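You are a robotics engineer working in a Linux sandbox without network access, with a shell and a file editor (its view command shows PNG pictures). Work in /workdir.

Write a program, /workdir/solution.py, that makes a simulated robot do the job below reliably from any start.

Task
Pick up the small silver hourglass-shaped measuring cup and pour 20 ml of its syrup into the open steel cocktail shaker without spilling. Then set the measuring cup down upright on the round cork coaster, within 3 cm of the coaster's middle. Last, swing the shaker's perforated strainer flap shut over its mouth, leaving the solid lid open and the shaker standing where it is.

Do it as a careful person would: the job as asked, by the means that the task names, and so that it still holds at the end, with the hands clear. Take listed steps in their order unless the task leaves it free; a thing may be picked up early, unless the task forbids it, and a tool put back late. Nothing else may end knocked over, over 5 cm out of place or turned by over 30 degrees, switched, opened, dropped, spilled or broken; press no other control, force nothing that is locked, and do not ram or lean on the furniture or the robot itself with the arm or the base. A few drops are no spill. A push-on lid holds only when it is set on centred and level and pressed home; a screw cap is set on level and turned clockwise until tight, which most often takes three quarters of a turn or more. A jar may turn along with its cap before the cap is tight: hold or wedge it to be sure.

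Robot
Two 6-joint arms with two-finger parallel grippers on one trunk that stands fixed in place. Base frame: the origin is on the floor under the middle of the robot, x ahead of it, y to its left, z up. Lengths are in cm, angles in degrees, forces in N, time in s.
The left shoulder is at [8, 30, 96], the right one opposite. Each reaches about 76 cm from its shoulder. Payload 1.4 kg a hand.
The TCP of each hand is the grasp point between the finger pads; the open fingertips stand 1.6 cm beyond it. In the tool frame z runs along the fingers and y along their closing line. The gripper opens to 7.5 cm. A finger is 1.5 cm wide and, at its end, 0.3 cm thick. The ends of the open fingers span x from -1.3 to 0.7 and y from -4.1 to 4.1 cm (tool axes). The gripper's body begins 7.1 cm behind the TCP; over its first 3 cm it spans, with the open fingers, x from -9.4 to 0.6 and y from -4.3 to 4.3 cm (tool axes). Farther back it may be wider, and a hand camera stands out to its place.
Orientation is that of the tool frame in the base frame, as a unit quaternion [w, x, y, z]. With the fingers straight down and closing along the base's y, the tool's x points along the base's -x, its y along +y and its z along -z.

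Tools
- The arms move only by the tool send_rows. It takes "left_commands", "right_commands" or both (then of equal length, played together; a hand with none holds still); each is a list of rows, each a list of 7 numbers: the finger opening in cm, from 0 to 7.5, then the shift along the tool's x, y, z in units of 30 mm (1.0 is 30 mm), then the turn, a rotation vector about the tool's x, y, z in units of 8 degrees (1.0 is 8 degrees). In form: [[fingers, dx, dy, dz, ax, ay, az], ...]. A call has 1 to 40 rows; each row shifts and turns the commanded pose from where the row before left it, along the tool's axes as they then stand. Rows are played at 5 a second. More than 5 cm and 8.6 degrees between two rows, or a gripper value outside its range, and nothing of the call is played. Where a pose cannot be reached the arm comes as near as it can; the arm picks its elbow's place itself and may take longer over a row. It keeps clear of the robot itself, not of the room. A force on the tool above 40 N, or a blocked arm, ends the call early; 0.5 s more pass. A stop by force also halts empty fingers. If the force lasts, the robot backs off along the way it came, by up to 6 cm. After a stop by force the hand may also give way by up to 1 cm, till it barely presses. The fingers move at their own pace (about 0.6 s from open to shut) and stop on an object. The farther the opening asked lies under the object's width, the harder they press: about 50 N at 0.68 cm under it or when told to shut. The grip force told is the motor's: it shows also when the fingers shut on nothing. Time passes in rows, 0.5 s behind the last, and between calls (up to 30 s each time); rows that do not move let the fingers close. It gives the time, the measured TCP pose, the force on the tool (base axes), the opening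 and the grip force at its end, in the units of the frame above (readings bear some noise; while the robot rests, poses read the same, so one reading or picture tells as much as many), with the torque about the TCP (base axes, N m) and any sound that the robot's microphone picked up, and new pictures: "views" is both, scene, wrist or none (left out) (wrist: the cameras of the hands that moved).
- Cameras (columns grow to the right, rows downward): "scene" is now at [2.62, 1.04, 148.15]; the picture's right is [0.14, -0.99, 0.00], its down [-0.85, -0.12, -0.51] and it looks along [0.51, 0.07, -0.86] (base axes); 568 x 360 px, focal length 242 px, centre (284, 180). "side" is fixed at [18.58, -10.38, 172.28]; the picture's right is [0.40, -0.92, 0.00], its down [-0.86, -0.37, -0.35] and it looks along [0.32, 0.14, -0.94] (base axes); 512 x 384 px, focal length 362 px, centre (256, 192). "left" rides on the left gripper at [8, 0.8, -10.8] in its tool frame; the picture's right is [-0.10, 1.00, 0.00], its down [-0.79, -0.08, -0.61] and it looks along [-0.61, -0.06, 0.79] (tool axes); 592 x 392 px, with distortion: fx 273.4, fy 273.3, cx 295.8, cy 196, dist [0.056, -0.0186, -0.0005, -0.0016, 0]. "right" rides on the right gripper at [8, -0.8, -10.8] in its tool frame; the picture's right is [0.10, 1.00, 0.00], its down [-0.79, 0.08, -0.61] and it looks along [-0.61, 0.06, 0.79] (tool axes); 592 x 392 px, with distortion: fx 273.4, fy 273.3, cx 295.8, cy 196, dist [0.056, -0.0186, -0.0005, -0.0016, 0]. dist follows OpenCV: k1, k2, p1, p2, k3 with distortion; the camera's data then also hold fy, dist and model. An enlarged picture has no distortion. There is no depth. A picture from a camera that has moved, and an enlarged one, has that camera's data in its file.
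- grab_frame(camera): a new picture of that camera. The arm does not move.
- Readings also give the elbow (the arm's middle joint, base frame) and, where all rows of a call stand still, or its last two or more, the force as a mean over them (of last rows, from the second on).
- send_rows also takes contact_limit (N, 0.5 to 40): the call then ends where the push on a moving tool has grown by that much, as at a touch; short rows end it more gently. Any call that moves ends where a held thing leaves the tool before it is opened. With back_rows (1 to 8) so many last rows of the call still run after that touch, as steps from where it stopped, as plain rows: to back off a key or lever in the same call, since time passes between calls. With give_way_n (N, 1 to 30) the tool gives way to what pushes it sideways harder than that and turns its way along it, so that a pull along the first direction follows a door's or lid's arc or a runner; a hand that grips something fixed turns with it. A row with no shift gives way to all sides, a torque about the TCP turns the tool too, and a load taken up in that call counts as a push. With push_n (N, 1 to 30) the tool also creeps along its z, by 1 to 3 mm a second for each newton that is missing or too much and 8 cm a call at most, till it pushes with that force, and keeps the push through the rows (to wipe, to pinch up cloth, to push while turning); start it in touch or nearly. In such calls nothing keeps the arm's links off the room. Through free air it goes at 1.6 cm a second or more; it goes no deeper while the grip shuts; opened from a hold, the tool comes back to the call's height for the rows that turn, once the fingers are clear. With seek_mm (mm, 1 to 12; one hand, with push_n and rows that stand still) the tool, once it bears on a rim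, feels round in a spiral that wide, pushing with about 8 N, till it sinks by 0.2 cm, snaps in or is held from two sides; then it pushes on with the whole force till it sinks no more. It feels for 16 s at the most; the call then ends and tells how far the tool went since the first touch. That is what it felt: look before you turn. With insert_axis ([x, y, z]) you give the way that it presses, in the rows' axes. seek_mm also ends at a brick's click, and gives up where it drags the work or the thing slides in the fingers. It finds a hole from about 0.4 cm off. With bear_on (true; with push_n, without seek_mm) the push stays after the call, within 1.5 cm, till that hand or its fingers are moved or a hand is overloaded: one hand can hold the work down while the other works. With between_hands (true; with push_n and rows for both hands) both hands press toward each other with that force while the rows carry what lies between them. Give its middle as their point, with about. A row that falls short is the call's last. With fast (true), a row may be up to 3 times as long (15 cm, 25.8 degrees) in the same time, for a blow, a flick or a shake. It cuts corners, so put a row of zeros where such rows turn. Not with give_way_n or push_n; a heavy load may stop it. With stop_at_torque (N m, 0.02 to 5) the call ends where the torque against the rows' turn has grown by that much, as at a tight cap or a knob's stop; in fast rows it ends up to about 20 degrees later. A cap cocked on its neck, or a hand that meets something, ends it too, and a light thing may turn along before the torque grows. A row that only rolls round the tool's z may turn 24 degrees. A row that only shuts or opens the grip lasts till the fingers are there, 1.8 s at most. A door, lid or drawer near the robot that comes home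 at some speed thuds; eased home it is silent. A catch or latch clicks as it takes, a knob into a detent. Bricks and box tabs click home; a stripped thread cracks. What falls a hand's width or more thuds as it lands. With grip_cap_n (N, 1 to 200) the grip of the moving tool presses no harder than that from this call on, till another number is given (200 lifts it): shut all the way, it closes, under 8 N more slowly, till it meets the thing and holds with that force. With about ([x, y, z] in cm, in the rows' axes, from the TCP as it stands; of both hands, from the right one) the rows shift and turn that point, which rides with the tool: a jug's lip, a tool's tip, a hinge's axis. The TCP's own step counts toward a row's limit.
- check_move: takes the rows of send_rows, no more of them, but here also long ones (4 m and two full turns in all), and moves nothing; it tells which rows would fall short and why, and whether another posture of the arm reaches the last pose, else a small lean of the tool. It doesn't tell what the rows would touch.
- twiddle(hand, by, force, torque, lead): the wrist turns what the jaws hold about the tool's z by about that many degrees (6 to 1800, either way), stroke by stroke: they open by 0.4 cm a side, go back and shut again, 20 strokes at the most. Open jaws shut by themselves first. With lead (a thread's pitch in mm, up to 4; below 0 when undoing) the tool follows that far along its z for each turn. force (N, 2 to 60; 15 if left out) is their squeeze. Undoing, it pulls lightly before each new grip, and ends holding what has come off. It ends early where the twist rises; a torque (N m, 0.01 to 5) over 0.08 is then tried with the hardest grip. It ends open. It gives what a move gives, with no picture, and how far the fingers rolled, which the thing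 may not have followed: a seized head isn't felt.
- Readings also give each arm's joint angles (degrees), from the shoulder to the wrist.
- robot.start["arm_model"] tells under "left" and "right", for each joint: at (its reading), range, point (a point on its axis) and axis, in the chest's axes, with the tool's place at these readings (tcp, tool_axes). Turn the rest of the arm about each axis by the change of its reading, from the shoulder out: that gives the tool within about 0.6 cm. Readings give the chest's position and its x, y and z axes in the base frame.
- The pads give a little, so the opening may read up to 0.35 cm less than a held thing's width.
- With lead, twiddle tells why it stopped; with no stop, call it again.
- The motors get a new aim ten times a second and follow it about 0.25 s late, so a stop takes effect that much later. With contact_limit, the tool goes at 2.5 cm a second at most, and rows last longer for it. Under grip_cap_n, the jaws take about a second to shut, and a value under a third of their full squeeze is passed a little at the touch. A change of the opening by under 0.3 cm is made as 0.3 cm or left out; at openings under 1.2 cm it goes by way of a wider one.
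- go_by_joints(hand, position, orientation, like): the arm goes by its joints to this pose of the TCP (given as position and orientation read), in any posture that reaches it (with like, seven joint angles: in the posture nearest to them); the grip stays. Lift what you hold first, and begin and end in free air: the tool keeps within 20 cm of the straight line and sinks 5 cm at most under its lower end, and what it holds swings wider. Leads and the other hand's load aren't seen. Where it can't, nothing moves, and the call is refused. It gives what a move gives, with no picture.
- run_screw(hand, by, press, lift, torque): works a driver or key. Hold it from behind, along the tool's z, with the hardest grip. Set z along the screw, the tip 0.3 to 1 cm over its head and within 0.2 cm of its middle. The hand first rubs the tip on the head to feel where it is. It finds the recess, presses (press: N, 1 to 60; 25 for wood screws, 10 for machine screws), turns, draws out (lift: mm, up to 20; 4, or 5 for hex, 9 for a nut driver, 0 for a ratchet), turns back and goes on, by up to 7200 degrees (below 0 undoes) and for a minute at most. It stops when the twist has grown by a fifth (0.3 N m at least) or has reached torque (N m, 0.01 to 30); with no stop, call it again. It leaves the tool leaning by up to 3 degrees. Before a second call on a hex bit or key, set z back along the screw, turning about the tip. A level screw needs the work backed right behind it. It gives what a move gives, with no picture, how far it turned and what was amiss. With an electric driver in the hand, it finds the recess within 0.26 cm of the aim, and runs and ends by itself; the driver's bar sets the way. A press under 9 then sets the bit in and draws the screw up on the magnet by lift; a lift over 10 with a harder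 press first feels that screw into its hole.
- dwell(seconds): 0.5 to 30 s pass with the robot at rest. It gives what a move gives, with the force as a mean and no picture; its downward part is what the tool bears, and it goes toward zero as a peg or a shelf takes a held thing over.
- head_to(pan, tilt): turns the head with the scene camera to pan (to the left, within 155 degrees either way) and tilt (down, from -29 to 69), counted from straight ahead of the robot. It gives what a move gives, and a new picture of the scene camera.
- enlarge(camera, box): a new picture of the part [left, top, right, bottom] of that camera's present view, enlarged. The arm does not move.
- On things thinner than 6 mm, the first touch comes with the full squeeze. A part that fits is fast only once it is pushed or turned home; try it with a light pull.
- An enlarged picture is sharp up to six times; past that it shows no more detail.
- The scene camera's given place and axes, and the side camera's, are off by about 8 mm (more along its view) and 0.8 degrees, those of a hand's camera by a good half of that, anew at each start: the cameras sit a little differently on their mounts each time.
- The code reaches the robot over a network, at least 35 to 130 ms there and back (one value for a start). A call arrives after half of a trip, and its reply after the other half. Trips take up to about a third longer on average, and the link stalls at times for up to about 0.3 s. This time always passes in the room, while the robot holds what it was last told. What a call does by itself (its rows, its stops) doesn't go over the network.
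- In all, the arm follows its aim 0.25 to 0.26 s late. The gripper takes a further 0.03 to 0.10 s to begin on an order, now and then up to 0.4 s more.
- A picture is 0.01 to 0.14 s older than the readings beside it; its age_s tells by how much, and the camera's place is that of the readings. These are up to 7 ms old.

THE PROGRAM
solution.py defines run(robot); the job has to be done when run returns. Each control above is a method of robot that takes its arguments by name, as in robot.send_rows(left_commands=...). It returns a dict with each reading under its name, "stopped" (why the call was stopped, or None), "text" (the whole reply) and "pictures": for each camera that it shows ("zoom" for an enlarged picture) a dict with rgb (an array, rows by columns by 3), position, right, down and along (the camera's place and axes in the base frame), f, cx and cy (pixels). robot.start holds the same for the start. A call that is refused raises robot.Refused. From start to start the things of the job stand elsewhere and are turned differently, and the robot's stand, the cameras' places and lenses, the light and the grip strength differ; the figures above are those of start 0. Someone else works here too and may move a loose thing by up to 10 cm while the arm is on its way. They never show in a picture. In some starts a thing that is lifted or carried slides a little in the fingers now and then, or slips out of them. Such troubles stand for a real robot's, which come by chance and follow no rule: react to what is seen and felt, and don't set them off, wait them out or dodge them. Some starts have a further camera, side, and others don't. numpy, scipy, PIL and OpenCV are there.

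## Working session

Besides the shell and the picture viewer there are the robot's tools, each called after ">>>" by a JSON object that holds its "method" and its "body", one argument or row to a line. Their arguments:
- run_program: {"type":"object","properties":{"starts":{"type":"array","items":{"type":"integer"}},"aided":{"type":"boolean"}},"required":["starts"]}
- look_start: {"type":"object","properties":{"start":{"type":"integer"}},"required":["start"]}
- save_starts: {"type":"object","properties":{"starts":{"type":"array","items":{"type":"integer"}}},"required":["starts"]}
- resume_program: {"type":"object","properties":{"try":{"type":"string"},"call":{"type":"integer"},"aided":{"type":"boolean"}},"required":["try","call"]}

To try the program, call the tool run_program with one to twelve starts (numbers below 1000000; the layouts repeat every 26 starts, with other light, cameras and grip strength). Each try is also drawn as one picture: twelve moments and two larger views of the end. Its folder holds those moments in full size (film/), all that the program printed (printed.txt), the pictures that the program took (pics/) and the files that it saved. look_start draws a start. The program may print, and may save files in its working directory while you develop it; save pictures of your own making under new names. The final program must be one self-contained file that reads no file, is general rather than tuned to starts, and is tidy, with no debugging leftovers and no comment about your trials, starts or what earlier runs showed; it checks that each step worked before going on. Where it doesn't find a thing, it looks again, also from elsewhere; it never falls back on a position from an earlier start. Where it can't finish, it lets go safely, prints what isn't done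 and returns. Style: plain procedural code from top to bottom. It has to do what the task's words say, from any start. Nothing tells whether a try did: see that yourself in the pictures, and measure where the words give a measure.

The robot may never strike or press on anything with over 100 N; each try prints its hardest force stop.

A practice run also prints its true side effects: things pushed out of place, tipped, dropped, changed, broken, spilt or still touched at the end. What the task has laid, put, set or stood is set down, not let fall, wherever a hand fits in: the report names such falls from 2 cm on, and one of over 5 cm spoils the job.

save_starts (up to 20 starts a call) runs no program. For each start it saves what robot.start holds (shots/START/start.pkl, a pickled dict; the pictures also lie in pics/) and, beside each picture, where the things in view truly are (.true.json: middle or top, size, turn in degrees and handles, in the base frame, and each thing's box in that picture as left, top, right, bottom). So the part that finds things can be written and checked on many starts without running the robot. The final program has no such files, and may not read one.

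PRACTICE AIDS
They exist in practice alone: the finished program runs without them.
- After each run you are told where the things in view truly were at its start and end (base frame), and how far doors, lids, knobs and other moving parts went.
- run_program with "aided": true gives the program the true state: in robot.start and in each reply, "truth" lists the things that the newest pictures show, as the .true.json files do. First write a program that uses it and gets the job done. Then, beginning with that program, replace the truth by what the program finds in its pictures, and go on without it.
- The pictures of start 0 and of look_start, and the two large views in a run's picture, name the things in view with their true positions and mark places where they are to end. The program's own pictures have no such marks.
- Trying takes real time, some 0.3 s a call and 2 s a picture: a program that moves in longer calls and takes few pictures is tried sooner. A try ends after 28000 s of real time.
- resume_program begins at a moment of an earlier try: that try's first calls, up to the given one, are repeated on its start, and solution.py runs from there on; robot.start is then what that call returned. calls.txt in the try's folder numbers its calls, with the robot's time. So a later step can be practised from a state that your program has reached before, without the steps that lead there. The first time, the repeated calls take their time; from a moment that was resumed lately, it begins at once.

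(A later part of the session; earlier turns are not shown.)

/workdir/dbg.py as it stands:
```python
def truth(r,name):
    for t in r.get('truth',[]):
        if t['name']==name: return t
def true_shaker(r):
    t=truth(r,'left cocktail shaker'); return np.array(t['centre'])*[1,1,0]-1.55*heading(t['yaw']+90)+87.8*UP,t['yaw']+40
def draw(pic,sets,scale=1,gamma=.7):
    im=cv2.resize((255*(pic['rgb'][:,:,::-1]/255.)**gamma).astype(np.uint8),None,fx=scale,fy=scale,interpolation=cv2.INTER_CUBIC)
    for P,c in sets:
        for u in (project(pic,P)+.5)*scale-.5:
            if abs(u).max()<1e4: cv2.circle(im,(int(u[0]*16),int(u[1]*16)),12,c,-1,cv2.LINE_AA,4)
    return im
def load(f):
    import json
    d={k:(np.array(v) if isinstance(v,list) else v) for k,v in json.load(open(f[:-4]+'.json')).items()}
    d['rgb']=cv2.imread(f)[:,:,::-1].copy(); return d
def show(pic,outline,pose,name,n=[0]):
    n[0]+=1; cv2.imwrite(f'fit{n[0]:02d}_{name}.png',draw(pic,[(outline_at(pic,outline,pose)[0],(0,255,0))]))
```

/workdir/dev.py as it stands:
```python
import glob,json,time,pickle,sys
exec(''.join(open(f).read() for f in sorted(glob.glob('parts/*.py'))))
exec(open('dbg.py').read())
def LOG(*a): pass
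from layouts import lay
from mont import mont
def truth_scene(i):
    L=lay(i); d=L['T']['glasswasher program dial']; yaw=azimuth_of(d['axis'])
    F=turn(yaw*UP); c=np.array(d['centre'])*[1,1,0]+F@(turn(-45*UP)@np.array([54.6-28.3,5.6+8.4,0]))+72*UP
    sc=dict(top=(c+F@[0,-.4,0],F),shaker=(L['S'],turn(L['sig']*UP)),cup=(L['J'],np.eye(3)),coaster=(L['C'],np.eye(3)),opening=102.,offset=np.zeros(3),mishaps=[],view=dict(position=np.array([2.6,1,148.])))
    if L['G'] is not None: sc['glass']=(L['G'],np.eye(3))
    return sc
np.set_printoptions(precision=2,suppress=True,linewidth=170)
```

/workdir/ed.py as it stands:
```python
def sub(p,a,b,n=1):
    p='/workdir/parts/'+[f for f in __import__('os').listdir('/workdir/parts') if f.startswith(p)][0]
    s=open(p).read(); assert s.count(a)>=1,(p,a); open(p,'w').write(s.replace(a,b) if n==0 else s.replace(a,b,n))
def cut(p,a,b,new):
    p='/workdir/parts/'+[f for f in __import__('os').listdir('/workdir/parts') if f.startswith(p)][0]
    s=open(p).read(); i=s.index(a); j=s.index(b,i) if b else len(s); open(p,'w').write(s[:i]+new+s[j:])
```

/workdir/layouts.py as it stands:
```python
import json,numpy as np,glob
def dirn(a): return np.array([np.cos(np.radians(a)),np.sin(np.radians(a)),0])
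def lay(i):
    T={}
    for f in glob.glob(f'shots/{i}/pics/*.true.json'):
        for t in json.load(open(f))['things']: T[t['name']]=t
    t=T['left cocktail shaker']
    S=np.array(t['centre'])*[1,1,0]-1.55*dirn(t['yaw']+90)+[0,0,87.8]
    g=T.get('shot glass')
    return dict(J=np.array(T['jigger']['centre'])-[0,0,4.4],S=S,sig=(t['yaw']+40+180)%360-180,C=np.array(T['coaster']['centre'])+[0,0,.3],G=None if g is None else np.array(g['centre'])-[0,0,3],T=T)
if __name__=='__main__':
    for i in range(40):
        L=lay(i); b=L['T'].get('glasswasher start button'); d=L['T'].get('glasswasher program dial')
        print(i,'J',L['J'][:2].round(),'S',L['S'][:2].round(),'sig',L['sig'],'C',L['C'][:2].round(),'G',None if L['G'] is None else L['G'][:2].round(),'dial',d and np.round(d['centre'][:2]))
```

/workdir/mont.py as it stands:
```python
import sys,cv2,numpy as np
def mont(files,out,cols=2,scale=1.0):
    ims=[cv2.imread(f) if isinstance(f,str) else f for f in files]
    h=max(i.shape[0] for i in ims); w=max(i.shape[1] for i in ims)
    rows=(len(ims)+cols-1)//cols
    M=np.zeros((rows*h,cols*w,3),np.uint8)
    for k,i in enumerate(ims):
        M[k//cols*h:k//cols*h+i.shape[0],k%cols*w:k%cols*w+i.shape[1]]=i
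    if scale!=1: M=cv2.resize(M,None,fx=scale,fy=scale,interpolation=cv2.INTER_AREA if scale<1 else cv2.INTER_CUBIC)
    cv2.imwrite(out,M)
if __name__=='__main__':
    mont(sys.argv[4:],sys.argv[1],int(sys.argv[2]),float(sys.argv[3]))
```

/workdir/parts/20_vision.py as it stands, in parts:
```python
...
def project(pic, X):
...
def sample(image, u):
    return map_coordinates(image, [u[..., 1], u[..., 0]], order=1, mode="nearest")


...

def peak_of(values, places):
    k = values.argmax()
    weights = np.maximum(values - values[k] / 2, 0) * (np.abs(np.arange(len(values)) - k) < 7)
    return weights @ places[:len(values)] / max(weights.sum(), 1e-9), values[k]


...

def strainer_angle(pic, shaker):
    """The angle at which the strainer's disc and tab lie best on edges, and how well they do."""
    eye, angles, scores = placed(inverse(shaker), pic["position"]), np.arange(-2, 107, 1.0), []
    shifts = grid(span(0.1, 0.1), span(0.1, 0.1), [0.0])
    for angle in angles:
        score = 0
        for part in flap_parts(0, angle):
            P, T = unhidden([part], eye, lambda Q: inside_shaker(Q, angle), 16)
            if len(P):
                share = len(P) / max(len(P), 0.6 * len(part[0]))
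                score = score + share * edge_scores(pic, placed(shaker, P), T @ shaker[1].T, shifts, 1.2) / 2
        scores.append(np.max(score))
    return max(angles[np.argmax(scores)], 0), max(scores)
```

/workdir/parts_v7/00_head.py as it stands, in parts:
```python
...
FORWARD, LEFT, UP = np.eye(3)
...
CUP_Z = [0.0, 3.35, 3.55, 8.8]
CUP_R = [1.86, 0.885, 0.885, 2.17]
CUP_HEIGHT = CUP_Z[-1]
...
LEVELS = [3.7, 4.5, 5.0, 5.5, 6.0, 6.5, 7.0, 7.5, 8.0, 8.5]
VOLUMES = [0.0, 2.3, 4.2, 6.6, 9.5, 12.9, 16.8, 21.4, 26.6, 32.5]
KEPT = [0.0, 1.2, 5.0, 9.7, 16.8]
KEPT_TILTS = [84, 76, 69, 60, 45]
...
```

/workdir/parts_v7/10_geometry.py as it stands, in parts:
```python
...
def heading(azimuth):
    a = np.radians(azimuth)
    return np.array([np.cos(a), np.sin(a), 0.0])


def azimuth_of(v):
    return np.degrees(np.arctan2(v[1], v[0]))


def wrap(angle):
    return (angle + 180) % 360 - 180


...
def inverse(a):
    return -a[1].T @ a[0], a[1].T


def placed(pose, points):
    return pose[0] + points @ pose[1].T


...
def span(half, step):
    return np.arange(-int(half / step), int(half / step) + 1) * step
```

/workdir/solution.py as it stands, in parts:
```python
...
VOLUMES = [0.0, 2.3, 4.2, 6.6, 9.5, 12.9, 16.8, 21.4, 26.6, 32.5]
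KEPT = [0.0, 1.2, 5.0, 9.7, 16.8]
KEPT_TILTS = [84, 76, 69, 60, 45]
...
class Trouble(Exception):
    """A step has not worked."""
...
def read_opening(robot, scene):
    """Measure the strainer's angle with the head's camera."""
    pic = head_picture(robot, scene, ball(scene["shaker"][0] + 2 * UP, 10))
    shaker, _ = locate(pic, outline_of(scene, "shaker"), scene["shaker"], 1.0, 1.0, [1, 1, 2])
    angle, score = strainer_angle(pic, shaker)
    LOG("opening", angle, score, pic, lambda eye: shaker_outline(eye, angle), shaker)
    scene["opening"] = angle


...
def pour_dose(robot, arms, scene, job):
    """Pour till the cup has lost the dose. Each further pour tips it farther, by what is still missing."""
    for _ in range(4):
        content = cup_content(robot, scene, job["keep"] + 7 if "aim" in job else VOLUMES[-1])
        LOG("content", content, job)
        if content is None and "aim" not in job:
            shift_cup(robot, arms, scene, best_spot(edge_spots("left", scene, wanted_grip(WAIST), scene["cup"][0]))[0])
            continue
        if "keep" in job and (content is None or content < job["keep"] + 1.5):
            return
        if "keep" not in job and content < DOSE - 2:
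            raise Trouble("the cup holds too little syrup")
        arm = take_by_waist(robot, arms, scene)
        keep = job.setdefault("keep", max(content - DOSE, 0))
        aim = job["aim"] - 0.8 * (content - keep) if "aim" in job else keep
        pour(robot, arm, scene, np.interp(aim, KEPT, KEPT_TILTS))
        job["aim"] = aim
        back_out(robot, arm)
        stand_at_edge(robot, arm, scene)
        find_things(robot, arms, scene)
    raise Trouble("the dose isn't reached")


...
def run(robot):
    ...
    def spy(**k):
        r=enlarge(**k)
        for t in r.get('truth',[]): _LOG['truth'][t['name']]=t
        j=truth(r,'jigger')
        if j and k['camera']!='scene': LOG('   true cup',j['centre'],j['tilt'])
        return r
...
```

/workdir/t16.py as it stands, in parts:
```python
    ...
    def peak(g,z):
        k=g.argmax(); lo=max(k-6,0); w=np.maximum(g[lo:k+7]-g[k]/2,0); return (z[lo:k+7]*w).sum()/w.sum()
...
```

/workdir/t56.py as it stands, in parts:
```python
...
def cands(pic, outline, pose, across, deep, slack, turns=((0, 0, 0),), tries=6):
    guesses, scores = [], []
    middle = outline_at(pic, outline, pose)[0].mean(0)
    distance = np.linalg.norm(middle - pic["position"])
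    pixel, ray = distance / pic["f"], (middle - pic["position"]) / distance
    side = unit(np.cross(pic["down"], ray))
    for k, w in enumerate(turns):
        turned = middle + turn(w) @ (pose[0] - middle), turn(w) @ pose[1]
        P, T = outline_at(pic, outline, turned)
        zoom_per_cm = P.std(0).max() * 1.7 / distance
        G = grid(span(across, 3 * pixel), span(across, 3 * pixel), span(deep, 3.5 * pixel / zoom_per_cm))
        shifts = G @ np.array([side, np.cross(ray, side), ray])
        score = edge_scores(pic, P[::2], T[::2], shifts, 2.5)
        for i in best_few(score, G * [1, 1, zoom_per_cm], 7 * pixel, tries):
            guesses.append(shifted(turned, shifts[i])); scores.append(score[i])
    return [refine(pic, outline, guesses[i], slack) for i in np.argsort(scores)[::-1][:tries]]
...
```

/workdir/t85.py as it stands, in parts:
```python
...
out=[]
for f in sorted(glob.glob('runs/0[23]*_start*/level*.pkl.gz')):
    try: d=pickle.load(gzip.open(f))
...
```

```bash
cd /workdir && export OMP_NUM_THREADS=1; cat > e.py <<'E'
from ed import *
cut('20','def peak_of(','def strainer_angle(','''def peak_of(values, places, allowed):
    """The place and the height of the highest allowed peak."""
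    k = np.where(allowed, values, -np.inf).argmax()
    weights = np.maximum(values - values[k] / 2, 0) * (np.abs(np.arange(len(values)) - k) < 7)
    return weights @ places / max(weights.sum(), 1e-9), values[k]


def syrup_level(pic, cup, highest):
    """The height at which the cup's far inner wall first turns dark, and the strength of that edge. Reflections lie below.

    The bright rim above it shows by how much the cup's fit is off.
    """
    eye = placed(inverse(cup), pic["position"])
    z = np.arange(CUP_HEIGHT + 0.4, 3.6, -0.02)
    around = np.array([heading(azimuth_of(-eye) + a) for a in span(50, 2)])
    wall = (np.polyval(np.polyfit(CUP_Z[2:], CUP_R[2:], 1), z) - 0.06)[:, None, None] * around + z[:, None, None] * UP
    shade = sample(np.log(pic["rgb"].mean(2) + 10), project(pic, placed(cup, wall)))
    darkening, z = np.median(shade[:-8] - shade[8:], 1), z[4:-4]
    first = z[np.argmax((darkening > 0.17) & (z < highest - 0.08))]
    level, strength = peak_of(darkening, z, (z < highest - 0.08) & (z > first - 0.28))
    rim = peak_of(darkening, z, z > CUP_HEIGHT - 0.3)[0]
    return level - 0.65 * (rim - CUP_HEIGHT + 0.1), strength


''')
E
python3 e.py; cat > t96.py <<'E'
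from dev import *
import gzip,re
A=[]
for d in sorted(sum((glob.glob('runs/%s_*'%a) for a in sys.argv[1:]),[])):
    L=open(d+'/log.txt').read().split('\n'); vols=[]; cur=[]; tl=[]; true=None
    for l in L:
        w=l.split()
        if w[1:3]==['true','cup']: true=float(w[-1])
        if w[1:2]==['tilt']: last=(float(w[2]),float(w[3]),true)
        if w[1:2]==['level']:
            pic,pose=pickle.load(gzip.open(d+'/level%02d.pkl.gz'%int(l.split('#')[1])))[:2]
            cur.append(np.interp(syrup_level(pic,pose,8.5 if not vols else 6.6)[0],LEVELS,VOLUMES))
        if w[1:2]==['content']:
            vols.append(np.median(cur)); cur=[]
            if len(vols)>1: tl.append(last)
    if len(vols)>1 and vols[1]>2:
        print(d[5:],np.array(vols),tl[0],'%.1f'%(vols[1]-np.interp(-tl[0][0],-np.array(KEPT_TILTS),KEPT))); A.append((vols[0],vols[1],*tl[0]))
A=np.array(A,float); print(A.mean(0),A.std(0))
for k in 2,3,4:
    p=np.polyfit(A[:,k]-68,A[:,1],1); print(k,p,np.std(A[:,1]-np.polyval(p,A[:,k]-68)))
E
python3 t96.py 037 038 039
```

```text
037_start12 [24.86  6.77  4.91] (69.12, 69.22, 68.0) 1.8
037_start16 [24.72  5.24] (69.29, 69.28, 68.0) 0.4
037_start4004 [24.78  5.29] (67.02, 66.83, 67.0) -0.7
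037_start4454 [24.77  4.06] (68.59, 69.09, 69.0) -1.2
037_start7 [24.6   4.42] (69.04, 68.98, 69.0) -0.6
037_start8 [24.71  4.13] (69.23, 68.95, 69.0) -0.7
038_start18 [24.76  4.39] (69.25, 68.88, 69.0) -0.5
038_start32 [25.51  5.97] (65.55, 65.74, 66.0) -0.8
038_start37 [25.17  5.54] (67.48, 67.6, 68.0) -0.3
038_start39 [24.98  4.  ] (68.94, 68.93, 69.0) -1.0
038_start45 [24.92  4.73] (69.11, 69.08, 68.0) -0.2
038_start46 [25.32  5.66] (66.22, 66.22, 66.0) -0.8
038_start5 [24.7   6.26] (67.65, 67.32, 67.0) 0.6
038_start50 [25.09  4.66] (68.85, 68.69, 68.0) -0.4
039_start24 [24.97  5.97] (68.54, 68.37, 68.0) 0.7
039_start26 [24.72  6.4 ] (67.16, 66.76, 67.0) 0.4
039_start27 [24.81  4.49] (69.35, 68.91, 69.0) -0.3
039_start28 [24.75  5.37] (68.75, 68.17, 67.0) 0.2
039_start29 [24.88  5.13] (68.53, 68.74, 67.0) -0.1
039_start30 [25.05  6.41] (68.96, 68.44, 67.0) 1.4
039_start35 [25.16  5.55] (68.68, 68.84, 69.0) 0.4
039_start36 [24.94  5.76] (69.01, 68.98, 69.0) 0.8
039_start40 [24.92  6.61  4.71] (69.02, 68.05, 67.0) 1.6
039_start41 [24.95  5.12] (68.77, 68.57, 69.0) 0.0
039_start47 [24.49  5.36] (69.7, 69.6, 69.0) 0.7
039_start49 [25.26  5.52] (66.23, 66.16, 66.0) -0.9
[24.91  5.34 68.39 68.25 67.88] [0.23 0.79 1.09 1.06 1.05]
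2 [-0.24  5.43] 0.7491517228772957
3 [-0.31  5.41] 0.7222396442787571
4 [-0.44  5.29] 0.6465831500793088
```

```bash
cd /workdir && cat > e.py <<'E'
from ed import *
sub('00','KEPT = [0.0, 1.2, 5.0, 9.7, 16.8]','KEPT = [0.0, 1.8, 5.7, 10.3, 17.2]')
sub('70','content < job["keep"] + 1.5','content < job["keep"] + 0.9')
E
python3 e.py; cat final.sh build.sh; ./final.sh; python3 -m pyflakes solution.py 2>&1 | head; awk '{print length}' solution.py | sort -n | tail -3; cat > unused.py <<'E'
import ast,collections
s=open('solution.py').read(); t=ast.parse(s)
names=collections.Counter(n.id for n in ast.walk(t) if isinstance(n,ast.Name) and isinstance(n.ctx,ast.Load))
for n in t.body:
    ds=[n.name] if isinstance(n,(ast.FunctionDef,ast.ClassDef)) else [x.id for tt in getattr(n,'targets',[]) for x in ast.walk(tt) if isinstance(x,ast.Name)]
    ds+=[a.asname or a.name for a in getattr(n,'names',[])]
    for d in ds:
        if not names[d] and d!='run': print('unused',d)
    if isinstance(n,ast.FunctionDef):
        L={x.id for x in ast.walk(n) if isinstance(x,ast.Name) and isinstance(x.ctx,ast.Load)}
        S={x.id for x in ast.walk(n) if isinstance(x,ast.Name) and isinstance(x.ctx,ast.Store)}|{x.arg for x in ast.walk(n) if isinstance(x,ast.arg)}
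        if S-L-{'_'}: print(n.name,'unused locals',S-L-{'_'})
import builtins
top={n.name for n in t.body if hasattr(n,'name')}|{x.id for x in ast.walk(t) if isinstance(x,ast.Name) and isinstance(x.ctx,ast.Store)}|{x.arg for x in ast.walk(t) if isinstance(x,ast.arg)}|{n.name for n in ast.walk(t) if isinstance(n,(ast.FunctionDef,ast.ExceptHandler))}|{a.asname or a.name for n in t.body for a in getattr(n,'names',[])}
print('undefined',[n for n in names if n not in top and not hasattr(builtins,n)])
E
python3 unused.py; grep -c LOG solution.py; wc solution.py
```

```text
#!/bin/bash
# clean build: parts without logging
cd /workdir; cat parts/*.py | grep -v '^ *LOG(' | grep -v '^ *global DBG' > solution.py; python3 -m py_compile solution.py; grep -n "LOG\|DBG" solution.py; wc -l solution.py
#!/bin/bash
# dev build: parts + (optional experiment files) + logging
cd /workdir; cat parts/*.py dbg.py "$@" log.py > solution.py; python3 -m py_compile solution.py && python3 -m pyflakes solution.py 2>/dev/null
1665 solution.py
python3.13: No module named pyflakes
133
137
138
unused wrap
locate unused locals {'k', 'places'}
coaster_outline unused locals {'eye'}
top_outline unused locals {'eye'}
finger_outline unused locals {'eye'}
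calibrate unused locals {'eye'}
read_opening unused locals {'score'}
shut_strainer unused locals {'job'}
check_cup unused locals {'arms'}
undefined []
0
 1665 10687 81030 solution.py
```

```bash
cd /workdir && cat parts/20_vision.py | sed -n 1,200p; grep -n "wrap(" parts/* dbg.py
```

```text
# ---------------------------------------------------------------- fitting outlines to pictures


def project(pic, X):
    d = np.asarray(X) - pic["position"]
    depth = np.maximum(d @ pic["along"], 1e-3)
    x, y = d @ pic["right"] / depth, d @ pic["down"] / depth
    if "dist" in pic:
        r2 = np.minimum(x * x + y * y, 2.5)
        k = 1 + pic["dist"][0] * r2 + pic["dist"][1] * r2 * r2
        x, y = x * k, y * k
    return np.stack([pic["cx"] + pic["f"] * x, pic["cy"] + pic["f"] * y], -1)


def ray_of(pic, pixel):
    """Lines of sight through pixels of a picture without distortion."""
    xy = (np.asarray(pixel, float) - [pic["cx"], pic["cy"]]) / pic["f"]
    return unit(pic["along"] + xy @ np.array([pic["right"], pic["down"]]))


def size_of(pic):
    return np.array(pic["rgb"].shape[1::-1])


def in_view(pic, X, border=3):
    u = project(pic, X)
    inside = (u >= border).all(-1) & (u < size_of(pic) - border).all(-1)
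    return inside & (sample(pic["mask"], u) == 0) if "mask" in pic else inside


def moved_camera(pic, pose):
    out = dict(pic, position=pose[0] + pose[1] @ pic["position"])
    out.update({k: pose[1] @ pic[k] for k in ("right", "down", "along")})
    return out


def sample(image, u):
    return map_coordinates(image, [u[..., 1], u[..., 0]], order=1, mode="nearest")


def gradient(pic):
    """Brightness gradient in units of the picture's own grain."""
    if "gradient" not in pic:
        g = cv2.GaussianBlur(np.sqrt(pic["rgb"].astype(np.float32).mean(2) + 6), (0, 0), 0.9)
        gx, gy = cv2.Sobel(g, cv2.CV_32F, 1, 0) / 8, cv2.Sobel(g, cv2.CV_32F, 0, 1) / 8
        grain = max(np.median(np.hypot(gx, gy)), 0.02)
        pic["gradient"] = [a * (1 - pic.get("mask", 0)) / grain for a in (gx, gy)]
    return pic["gradient"]


def edge_field(pic, spread):
    """Direction of the edges round each pixel, as a vector at twice their angle."""
    if ("field", spread) not in pic:
        gx, gy = gradient(pic)
        power = gx * gx + gy * gy + 25
        c, s = (cv2.GaussianBlur(a / power, (0, 0), spread) for a in (gx * gx - gy * gy, 2 * gx * gy))
        field = np.stack([c, s], -1) / (np.hypot(c, s) + 0.6 / spread ** 0.5)[..., None]
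        pic["field", spread] = np.pad(field, ((1, 1), (1, 1), (0, 0)))
    return pic["field", spread]


def edge_normals(pic, P, T):
    t = unit(project(pic, P + 0.01 * T) - project(pic, P) + 1e-12)
    return np.stack([-t[:, 1], t[:, 0]], -1)


def agreement(pic, P, T, versions, spread):
    """How well the outline, points P with tangents T, lies on edges in each of some slightly moved versions."""
    n = edge_normals(pic, P, T)
    wanted = np.stack([n[:, 0] ** 2 - n[:, 1] ** 2, 2 * n[:, 0] * n[:, 1]], -1).astype(np.float32)
    u = np.clip(np.rint(project(pic, versions)) + 1, 0, size_of(pic) + 1).astype(int)
    return np.einsum("hpk,pk->h", edge_field(pic, spread)[u[..., 1], u[..., 0]], wanted) / len(P)


def edge_scores(pic, P, T, shifts, spread):
    """How well an outline lies on edges after each of the shifts."""
    parts = np.array_split(shifts, len(shifts) // 2000 + 1)
    return np.concatenate([agreement(pic, P + shifts.mean(0), T, P + part[:, None], spread) for part in parts])


def best_few(scores, places, apart, count):
    scores, picks = scores.copy(), []
    while len(picks) < count and np.isfinite(scores.max()):
        picks.append(scores.argmax())
        scores[np.linalg.norm(places - places[picks[-1]], axis=1) < apart] = -np.inf
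    return picks


def outline_at(pic, outline, pose):
    """The parts of an outline that show in the picture with the thing at this pose."""
    p, R = pose
    P, T = outline((pic["position"] - p) @ R)
    return P @ R.T + p, T @ R.T


def pixel_shares(pic, P):
    """Weights that let points which crowd in the picture count as one."""
    _, cell, count = np.unique(project(pic, P) // 4 @ [1, 1e5], return_inverse=True, return_counts=True)
    return 1 / count[cell]


def refine(pic, outline, pose, slack, reaches=(6, 4, 3, 2, 2)):
    """Pull an outline onto the edges near it. Slack is how far it may turn about x, y and z.

    Gives the pose and the share of the outline that lies on edges.
    """
    gx, gy = gradient(pic)
    stiffness = 1 / np.maximum(np.r_[1.0, 1.0, 1.0, slack], 1e-3) ** 2
    total, quality = np.zeros(6), 0.0
    for reach in reaches:
        P, T = outline_at(pic, outline, pose)
        seen, share = in_view(pic, P), pixel_shares(pic, P)
        if seen.sum() < 25:
            return pose, 0.0
        P, T = P[seen], T[seen]
        u, n, middle = project(pic, P), edge_normals(pic, P, T), P.mean(0)
        steps = span(reach, 0.25)
        sx, sy = (sample(g, u[:, None] + n[:, None] * steps[:, None]) for g in (gx, gy))
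        edge = np.maximum(np.abs(sx * n[:, :1] + sy * n[:, 1:]) - np.abs(sx * n[:, 1:] - sy * n[:, :1]), 0)
        peak = np.pad(edge[:, 1:-1] * ((edge[:, 1:-1] >= edge[:, :-2]) & (edge[:, 1:-1] > edge[:, 2:])), ((0, 0), (1, 1)))
        pick = (peak / (peak + 4) * np.exp(-0.85 * (steps / reach) ** 2)).argmax(1)
        offset, strength = steps[pick], peak[np.arange(len(P)), pick] ** 2
        weight = strength / (strength + 9)
        motions = list(np.eye(3)) + [np.radians(np.cross(a, P - middle)) for a in np.eye(3)]
        J = np.stack([((project(pic, P + 1e-3 * m) - u) * n).sum(1) * 1e3 for m in motions], 1)
        x = np.zeros(6)
        for _ in range(5):
            w = 0.15 * weight / (1 + ((offset - J @ x) / (0.35 * reach)) ** 2) ** 2
            x = np.linalg.solve(J.T @ (J * w[:, None]) + np.diag(stiffness), J.T @ (w * offset) - stiffness * total)
        total += x
        pose = middle + x[:3] + turn(x[3:]) @ (pose[0] - middle), turn(x[3:]) @ pose[1]
        quality = share[seen] @ (weight * (np.abs(offset - J @ x) < 1.2)) / max(share[seen].sum(), 0.45 * share.sum())
    return pose, quality


def best_fit(fits):
    return max(fits, key=lambda fit: fit[1])


def locate(pic, outline, pose, across, deep, slack, turns=((0, 0, 0),), tries=6):
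    """Search for an outline round a pose: across and along the line of sight, and turned in the given ways."""
    guesses, scores, places = [], [], []
    middle = outline_at(pic, outline, pose)[0].mean(0)
    distance = np.linalg.norm(middle - pic["position"])
    pixel, ray = distance / pic["f"], (middle - pic["position"]) / distance
    side = unit(np.cross(pic["down"], ray))
    for k, w in enumerate(turns):
        turned = middle + turn(w) @ (pose[0] - middle), turn(w) @ pose[1]
        P, T = outline_at(pic, outline, turned)
        zoom_per_cm = P.std(0).max() * 1.7 / distance
        G = grid(span(across, 3 * pixel), span(across, 3 * pixel), span(deep, 3.5 * pixel / zoom_per_cm))
        shifts = G @ np.array([side, np.cross(ray, side), ray])
        score = edge_scores(pic, P[::2], T[::2], shifts, 2.5)
        for i in best_few(score, G * [1, 1, zoom_per_cm], 7 * pixel, tries):
            guesses.append(shifted(turned, shifts[i]))
            scores.append(score[i])
    pose, quality = best_fit(refine(pic, outline, guesses[i], slack) for i in np.argsort(scores)[::-1][:tries])
    return best_fit([(pose, quality), refine(pic, outline, pose, slack, (5, 3, 2, 2))])


# ---------------------------------------------------------------- outlines of the things


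def ring(centre, radius, step, a=FORWARD, b=LEFT, start=0, end=360):
    count = max(4, int(np.radians(end - start) * radius / step))
    t = np.radians(start + (end - start) * (np.arange(count)[:, None] + 0.5) / count)
    return centre + radius * (np.cos(t) * a + np.sin(t) * b), np.cos(t) * b - np.sin(t) * a


def line(a, b, step):
    a, b = np.array(a, float), np.array(b, float)
    count = max(2, int(np.linalg.norm(b - a) / step))
    return a + (np.arange(count)[:, None] + 0.5) / count * (b - a), np.tile(unit(b - a), (count, 1))


def polygon(corners, step):
    return [line(corners[i - 1], corners[i], step) for i in range(len(corners))]


def cone_sides(z0, r0, z1, r1, eye, step):
    cosine = (r0 + (r1 - r0) / (z1 - z0) * (eye[2] - z0)) / max(np.hypot(eye[0], eye[1]), 1e-6)
    if abs(cosine) >= 1:
        return []
    sides = [heading(azimuth_of(eye) + s * np.degrees(np.arccos(cosine))) for s in (-1, 1)]
    return [line(r0 * d + z0 * UP, r1 * d + z1 * UP, step) for d in sides]


def joined(parts):
    return tuple(np.vstack(x) for x in zip(*parts))


def unhidden(parts, eye, solid, depth):
    P, T = joined(parts)
    clear = ~solid(P[:, None] + unit(eye - P)[:, None] * np.arange(0.15, depth, 0.2)[:, None]).any(1)
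    return P[clear], T[clear]


def cup_outline(eye, side_step=0.2):
    """The cup's frame has its origin in the middle of the foot."""
    parts = [ring(z * UP, r, step) for z, r, step in zip(CUP_Z, CUP_R, (0.1, 0.2, 0.2, 0.1))]
parts/10_geometry.py:17:def wrap(angle):
```

```bash
cd /workdir && grep -h " opening " runs/0[23]*/log.txt | awk '{print ($3<4?"shut":"open"),$4}' | sort -k2 -n | head -8 | tr '\n' ';'; echo; grep " TROUBLE " runs/02[4-9]*/log.txt runs/03*/log.txt | sed 's/log.txt:[0-9]* TROUBLE//; s/runs.//' | awk '{k=$0; sub(/^[^ ]* /,"",k); k=substr(k,1,45); if(!((k,$1) in s)){s[k,$1]=1; a[k]=a[k]" "$1}} END{for(k in a)print k":"a[k]}' | sed 's/_start/_/g; s#/##g' | cut -c1-200; cat > e.py <<'E'
from ed import *
sub('10','''def wrap(angle):
    return (angle + 180) % 360 - 180


''','')
sub('20','guesses, scores, places = [], [], []','guesses, scores = [], []')
sub('20','for k, w in enumerate(turns):','for w in turns:')
E
python3 e.py; grep -n "wrap(" dbg.py dev.py layouts.py | head -3
```

```text
shut 0.20;shut 0.23;shut 0.26;shut 0.27;shut 0.30;open 0.31;open 0.31;open 0.31;
the hand's camera doesn't find the cup: 025_8
the hand found nothing to bear on: 033_8
can't find the cup: 030_18 033_18 033_8
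the right arm didn't get through: it fell sho: 024_8
the left hand has no clear way: 024_24 037_18 038_47
the cup slides in the fingers: 025_16 025_18 030_5 033_18 033_7 039_27
the cup has shifted in the fingers and doesn': 025_16 029_4454 035_4454
gone: 036_268 036_4454
the shaker has gone from before the fingers: 025_2
the left arm didn't get through: it fell shor: 024_24 024_8 026_8 027_533 029_4004 030_4454 036_138 036_164 037_5
the cup slides toward the fingertips: 026_8
the glass has been moved: 026_4
the fingers haven't closed on the cup as they: 026_2 027_211
the cup has gone from before the fingers: 024_8 029_3113 030_18
there is no clear way for the cup: 025_18
the right arm didn't get through: stopped in : 024_8 029_4116 033_4454
the left arm didn't get through: stopped in r: 030_18 033_18 033_7 033_8 035_138 035_18 035_242 035_34 036_34
```

```bash
cd /workdir && cat > t97.py <<'E'
from dev import *
import re
n=0
for d in sorted(glob.glob('runs/0[23]*_start*')):
    try: L=open(d+'/log.txt').read().split('\n')
    except: continue
    i=int(d.split('start')[1])%26; J=lay(i)['J']
    k=[j for j,l in enumerate(L) if ' grip ' in l]
    tc=[np.array(eval(l[l.index('['):l.index(']')+1])) for l in L[:k[0]-1 if k else None] if 'true cup' in l]
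    if tc:
        n+=1; dd=[np.linalg.norm((t-J)[:2]) for t in tc]
        if max(dd)>1.5: print(d,np.round(dd,1)[:8])
print(n)
E
python3 t97.py | tail -15; cat > e.py <<'E'
from ed import *
sub('70','''    scene["opening"] = angle
''','''    if score < 0.15:
        raise Trouble("the strainer doesn't show")
    scene["opening"] = angle
''')
E
python3 e.py; ./build.sh; cp solution.py solution_040.py; python3 -c "
import random; random.seed(7)
L=list(range(26)); random.shuffle(L); print([l+26*random.randrange(200,38000) for l in L], L)"
```

```text
runs/030_start18 [0. 0. 0. 0. 0. 3. 3. 3.]
143
[681105, 89679, 381910, 84560, 953713, 232126, 498668, 719387, 251003, 926502, 205907, 978013, 530831, 959858, 313144, 180784, 978505, 325323, 639733, 171227, 938498, 112165, 966856, 106768, 356126, 851068] [9, 5, 22, 8, 7, 24, 14, 19, 25, 18, 13, 23, 15, 16, 0, 6, 21, 11, 3, 17, 2, 1, 20, 12, 4, 10]
```

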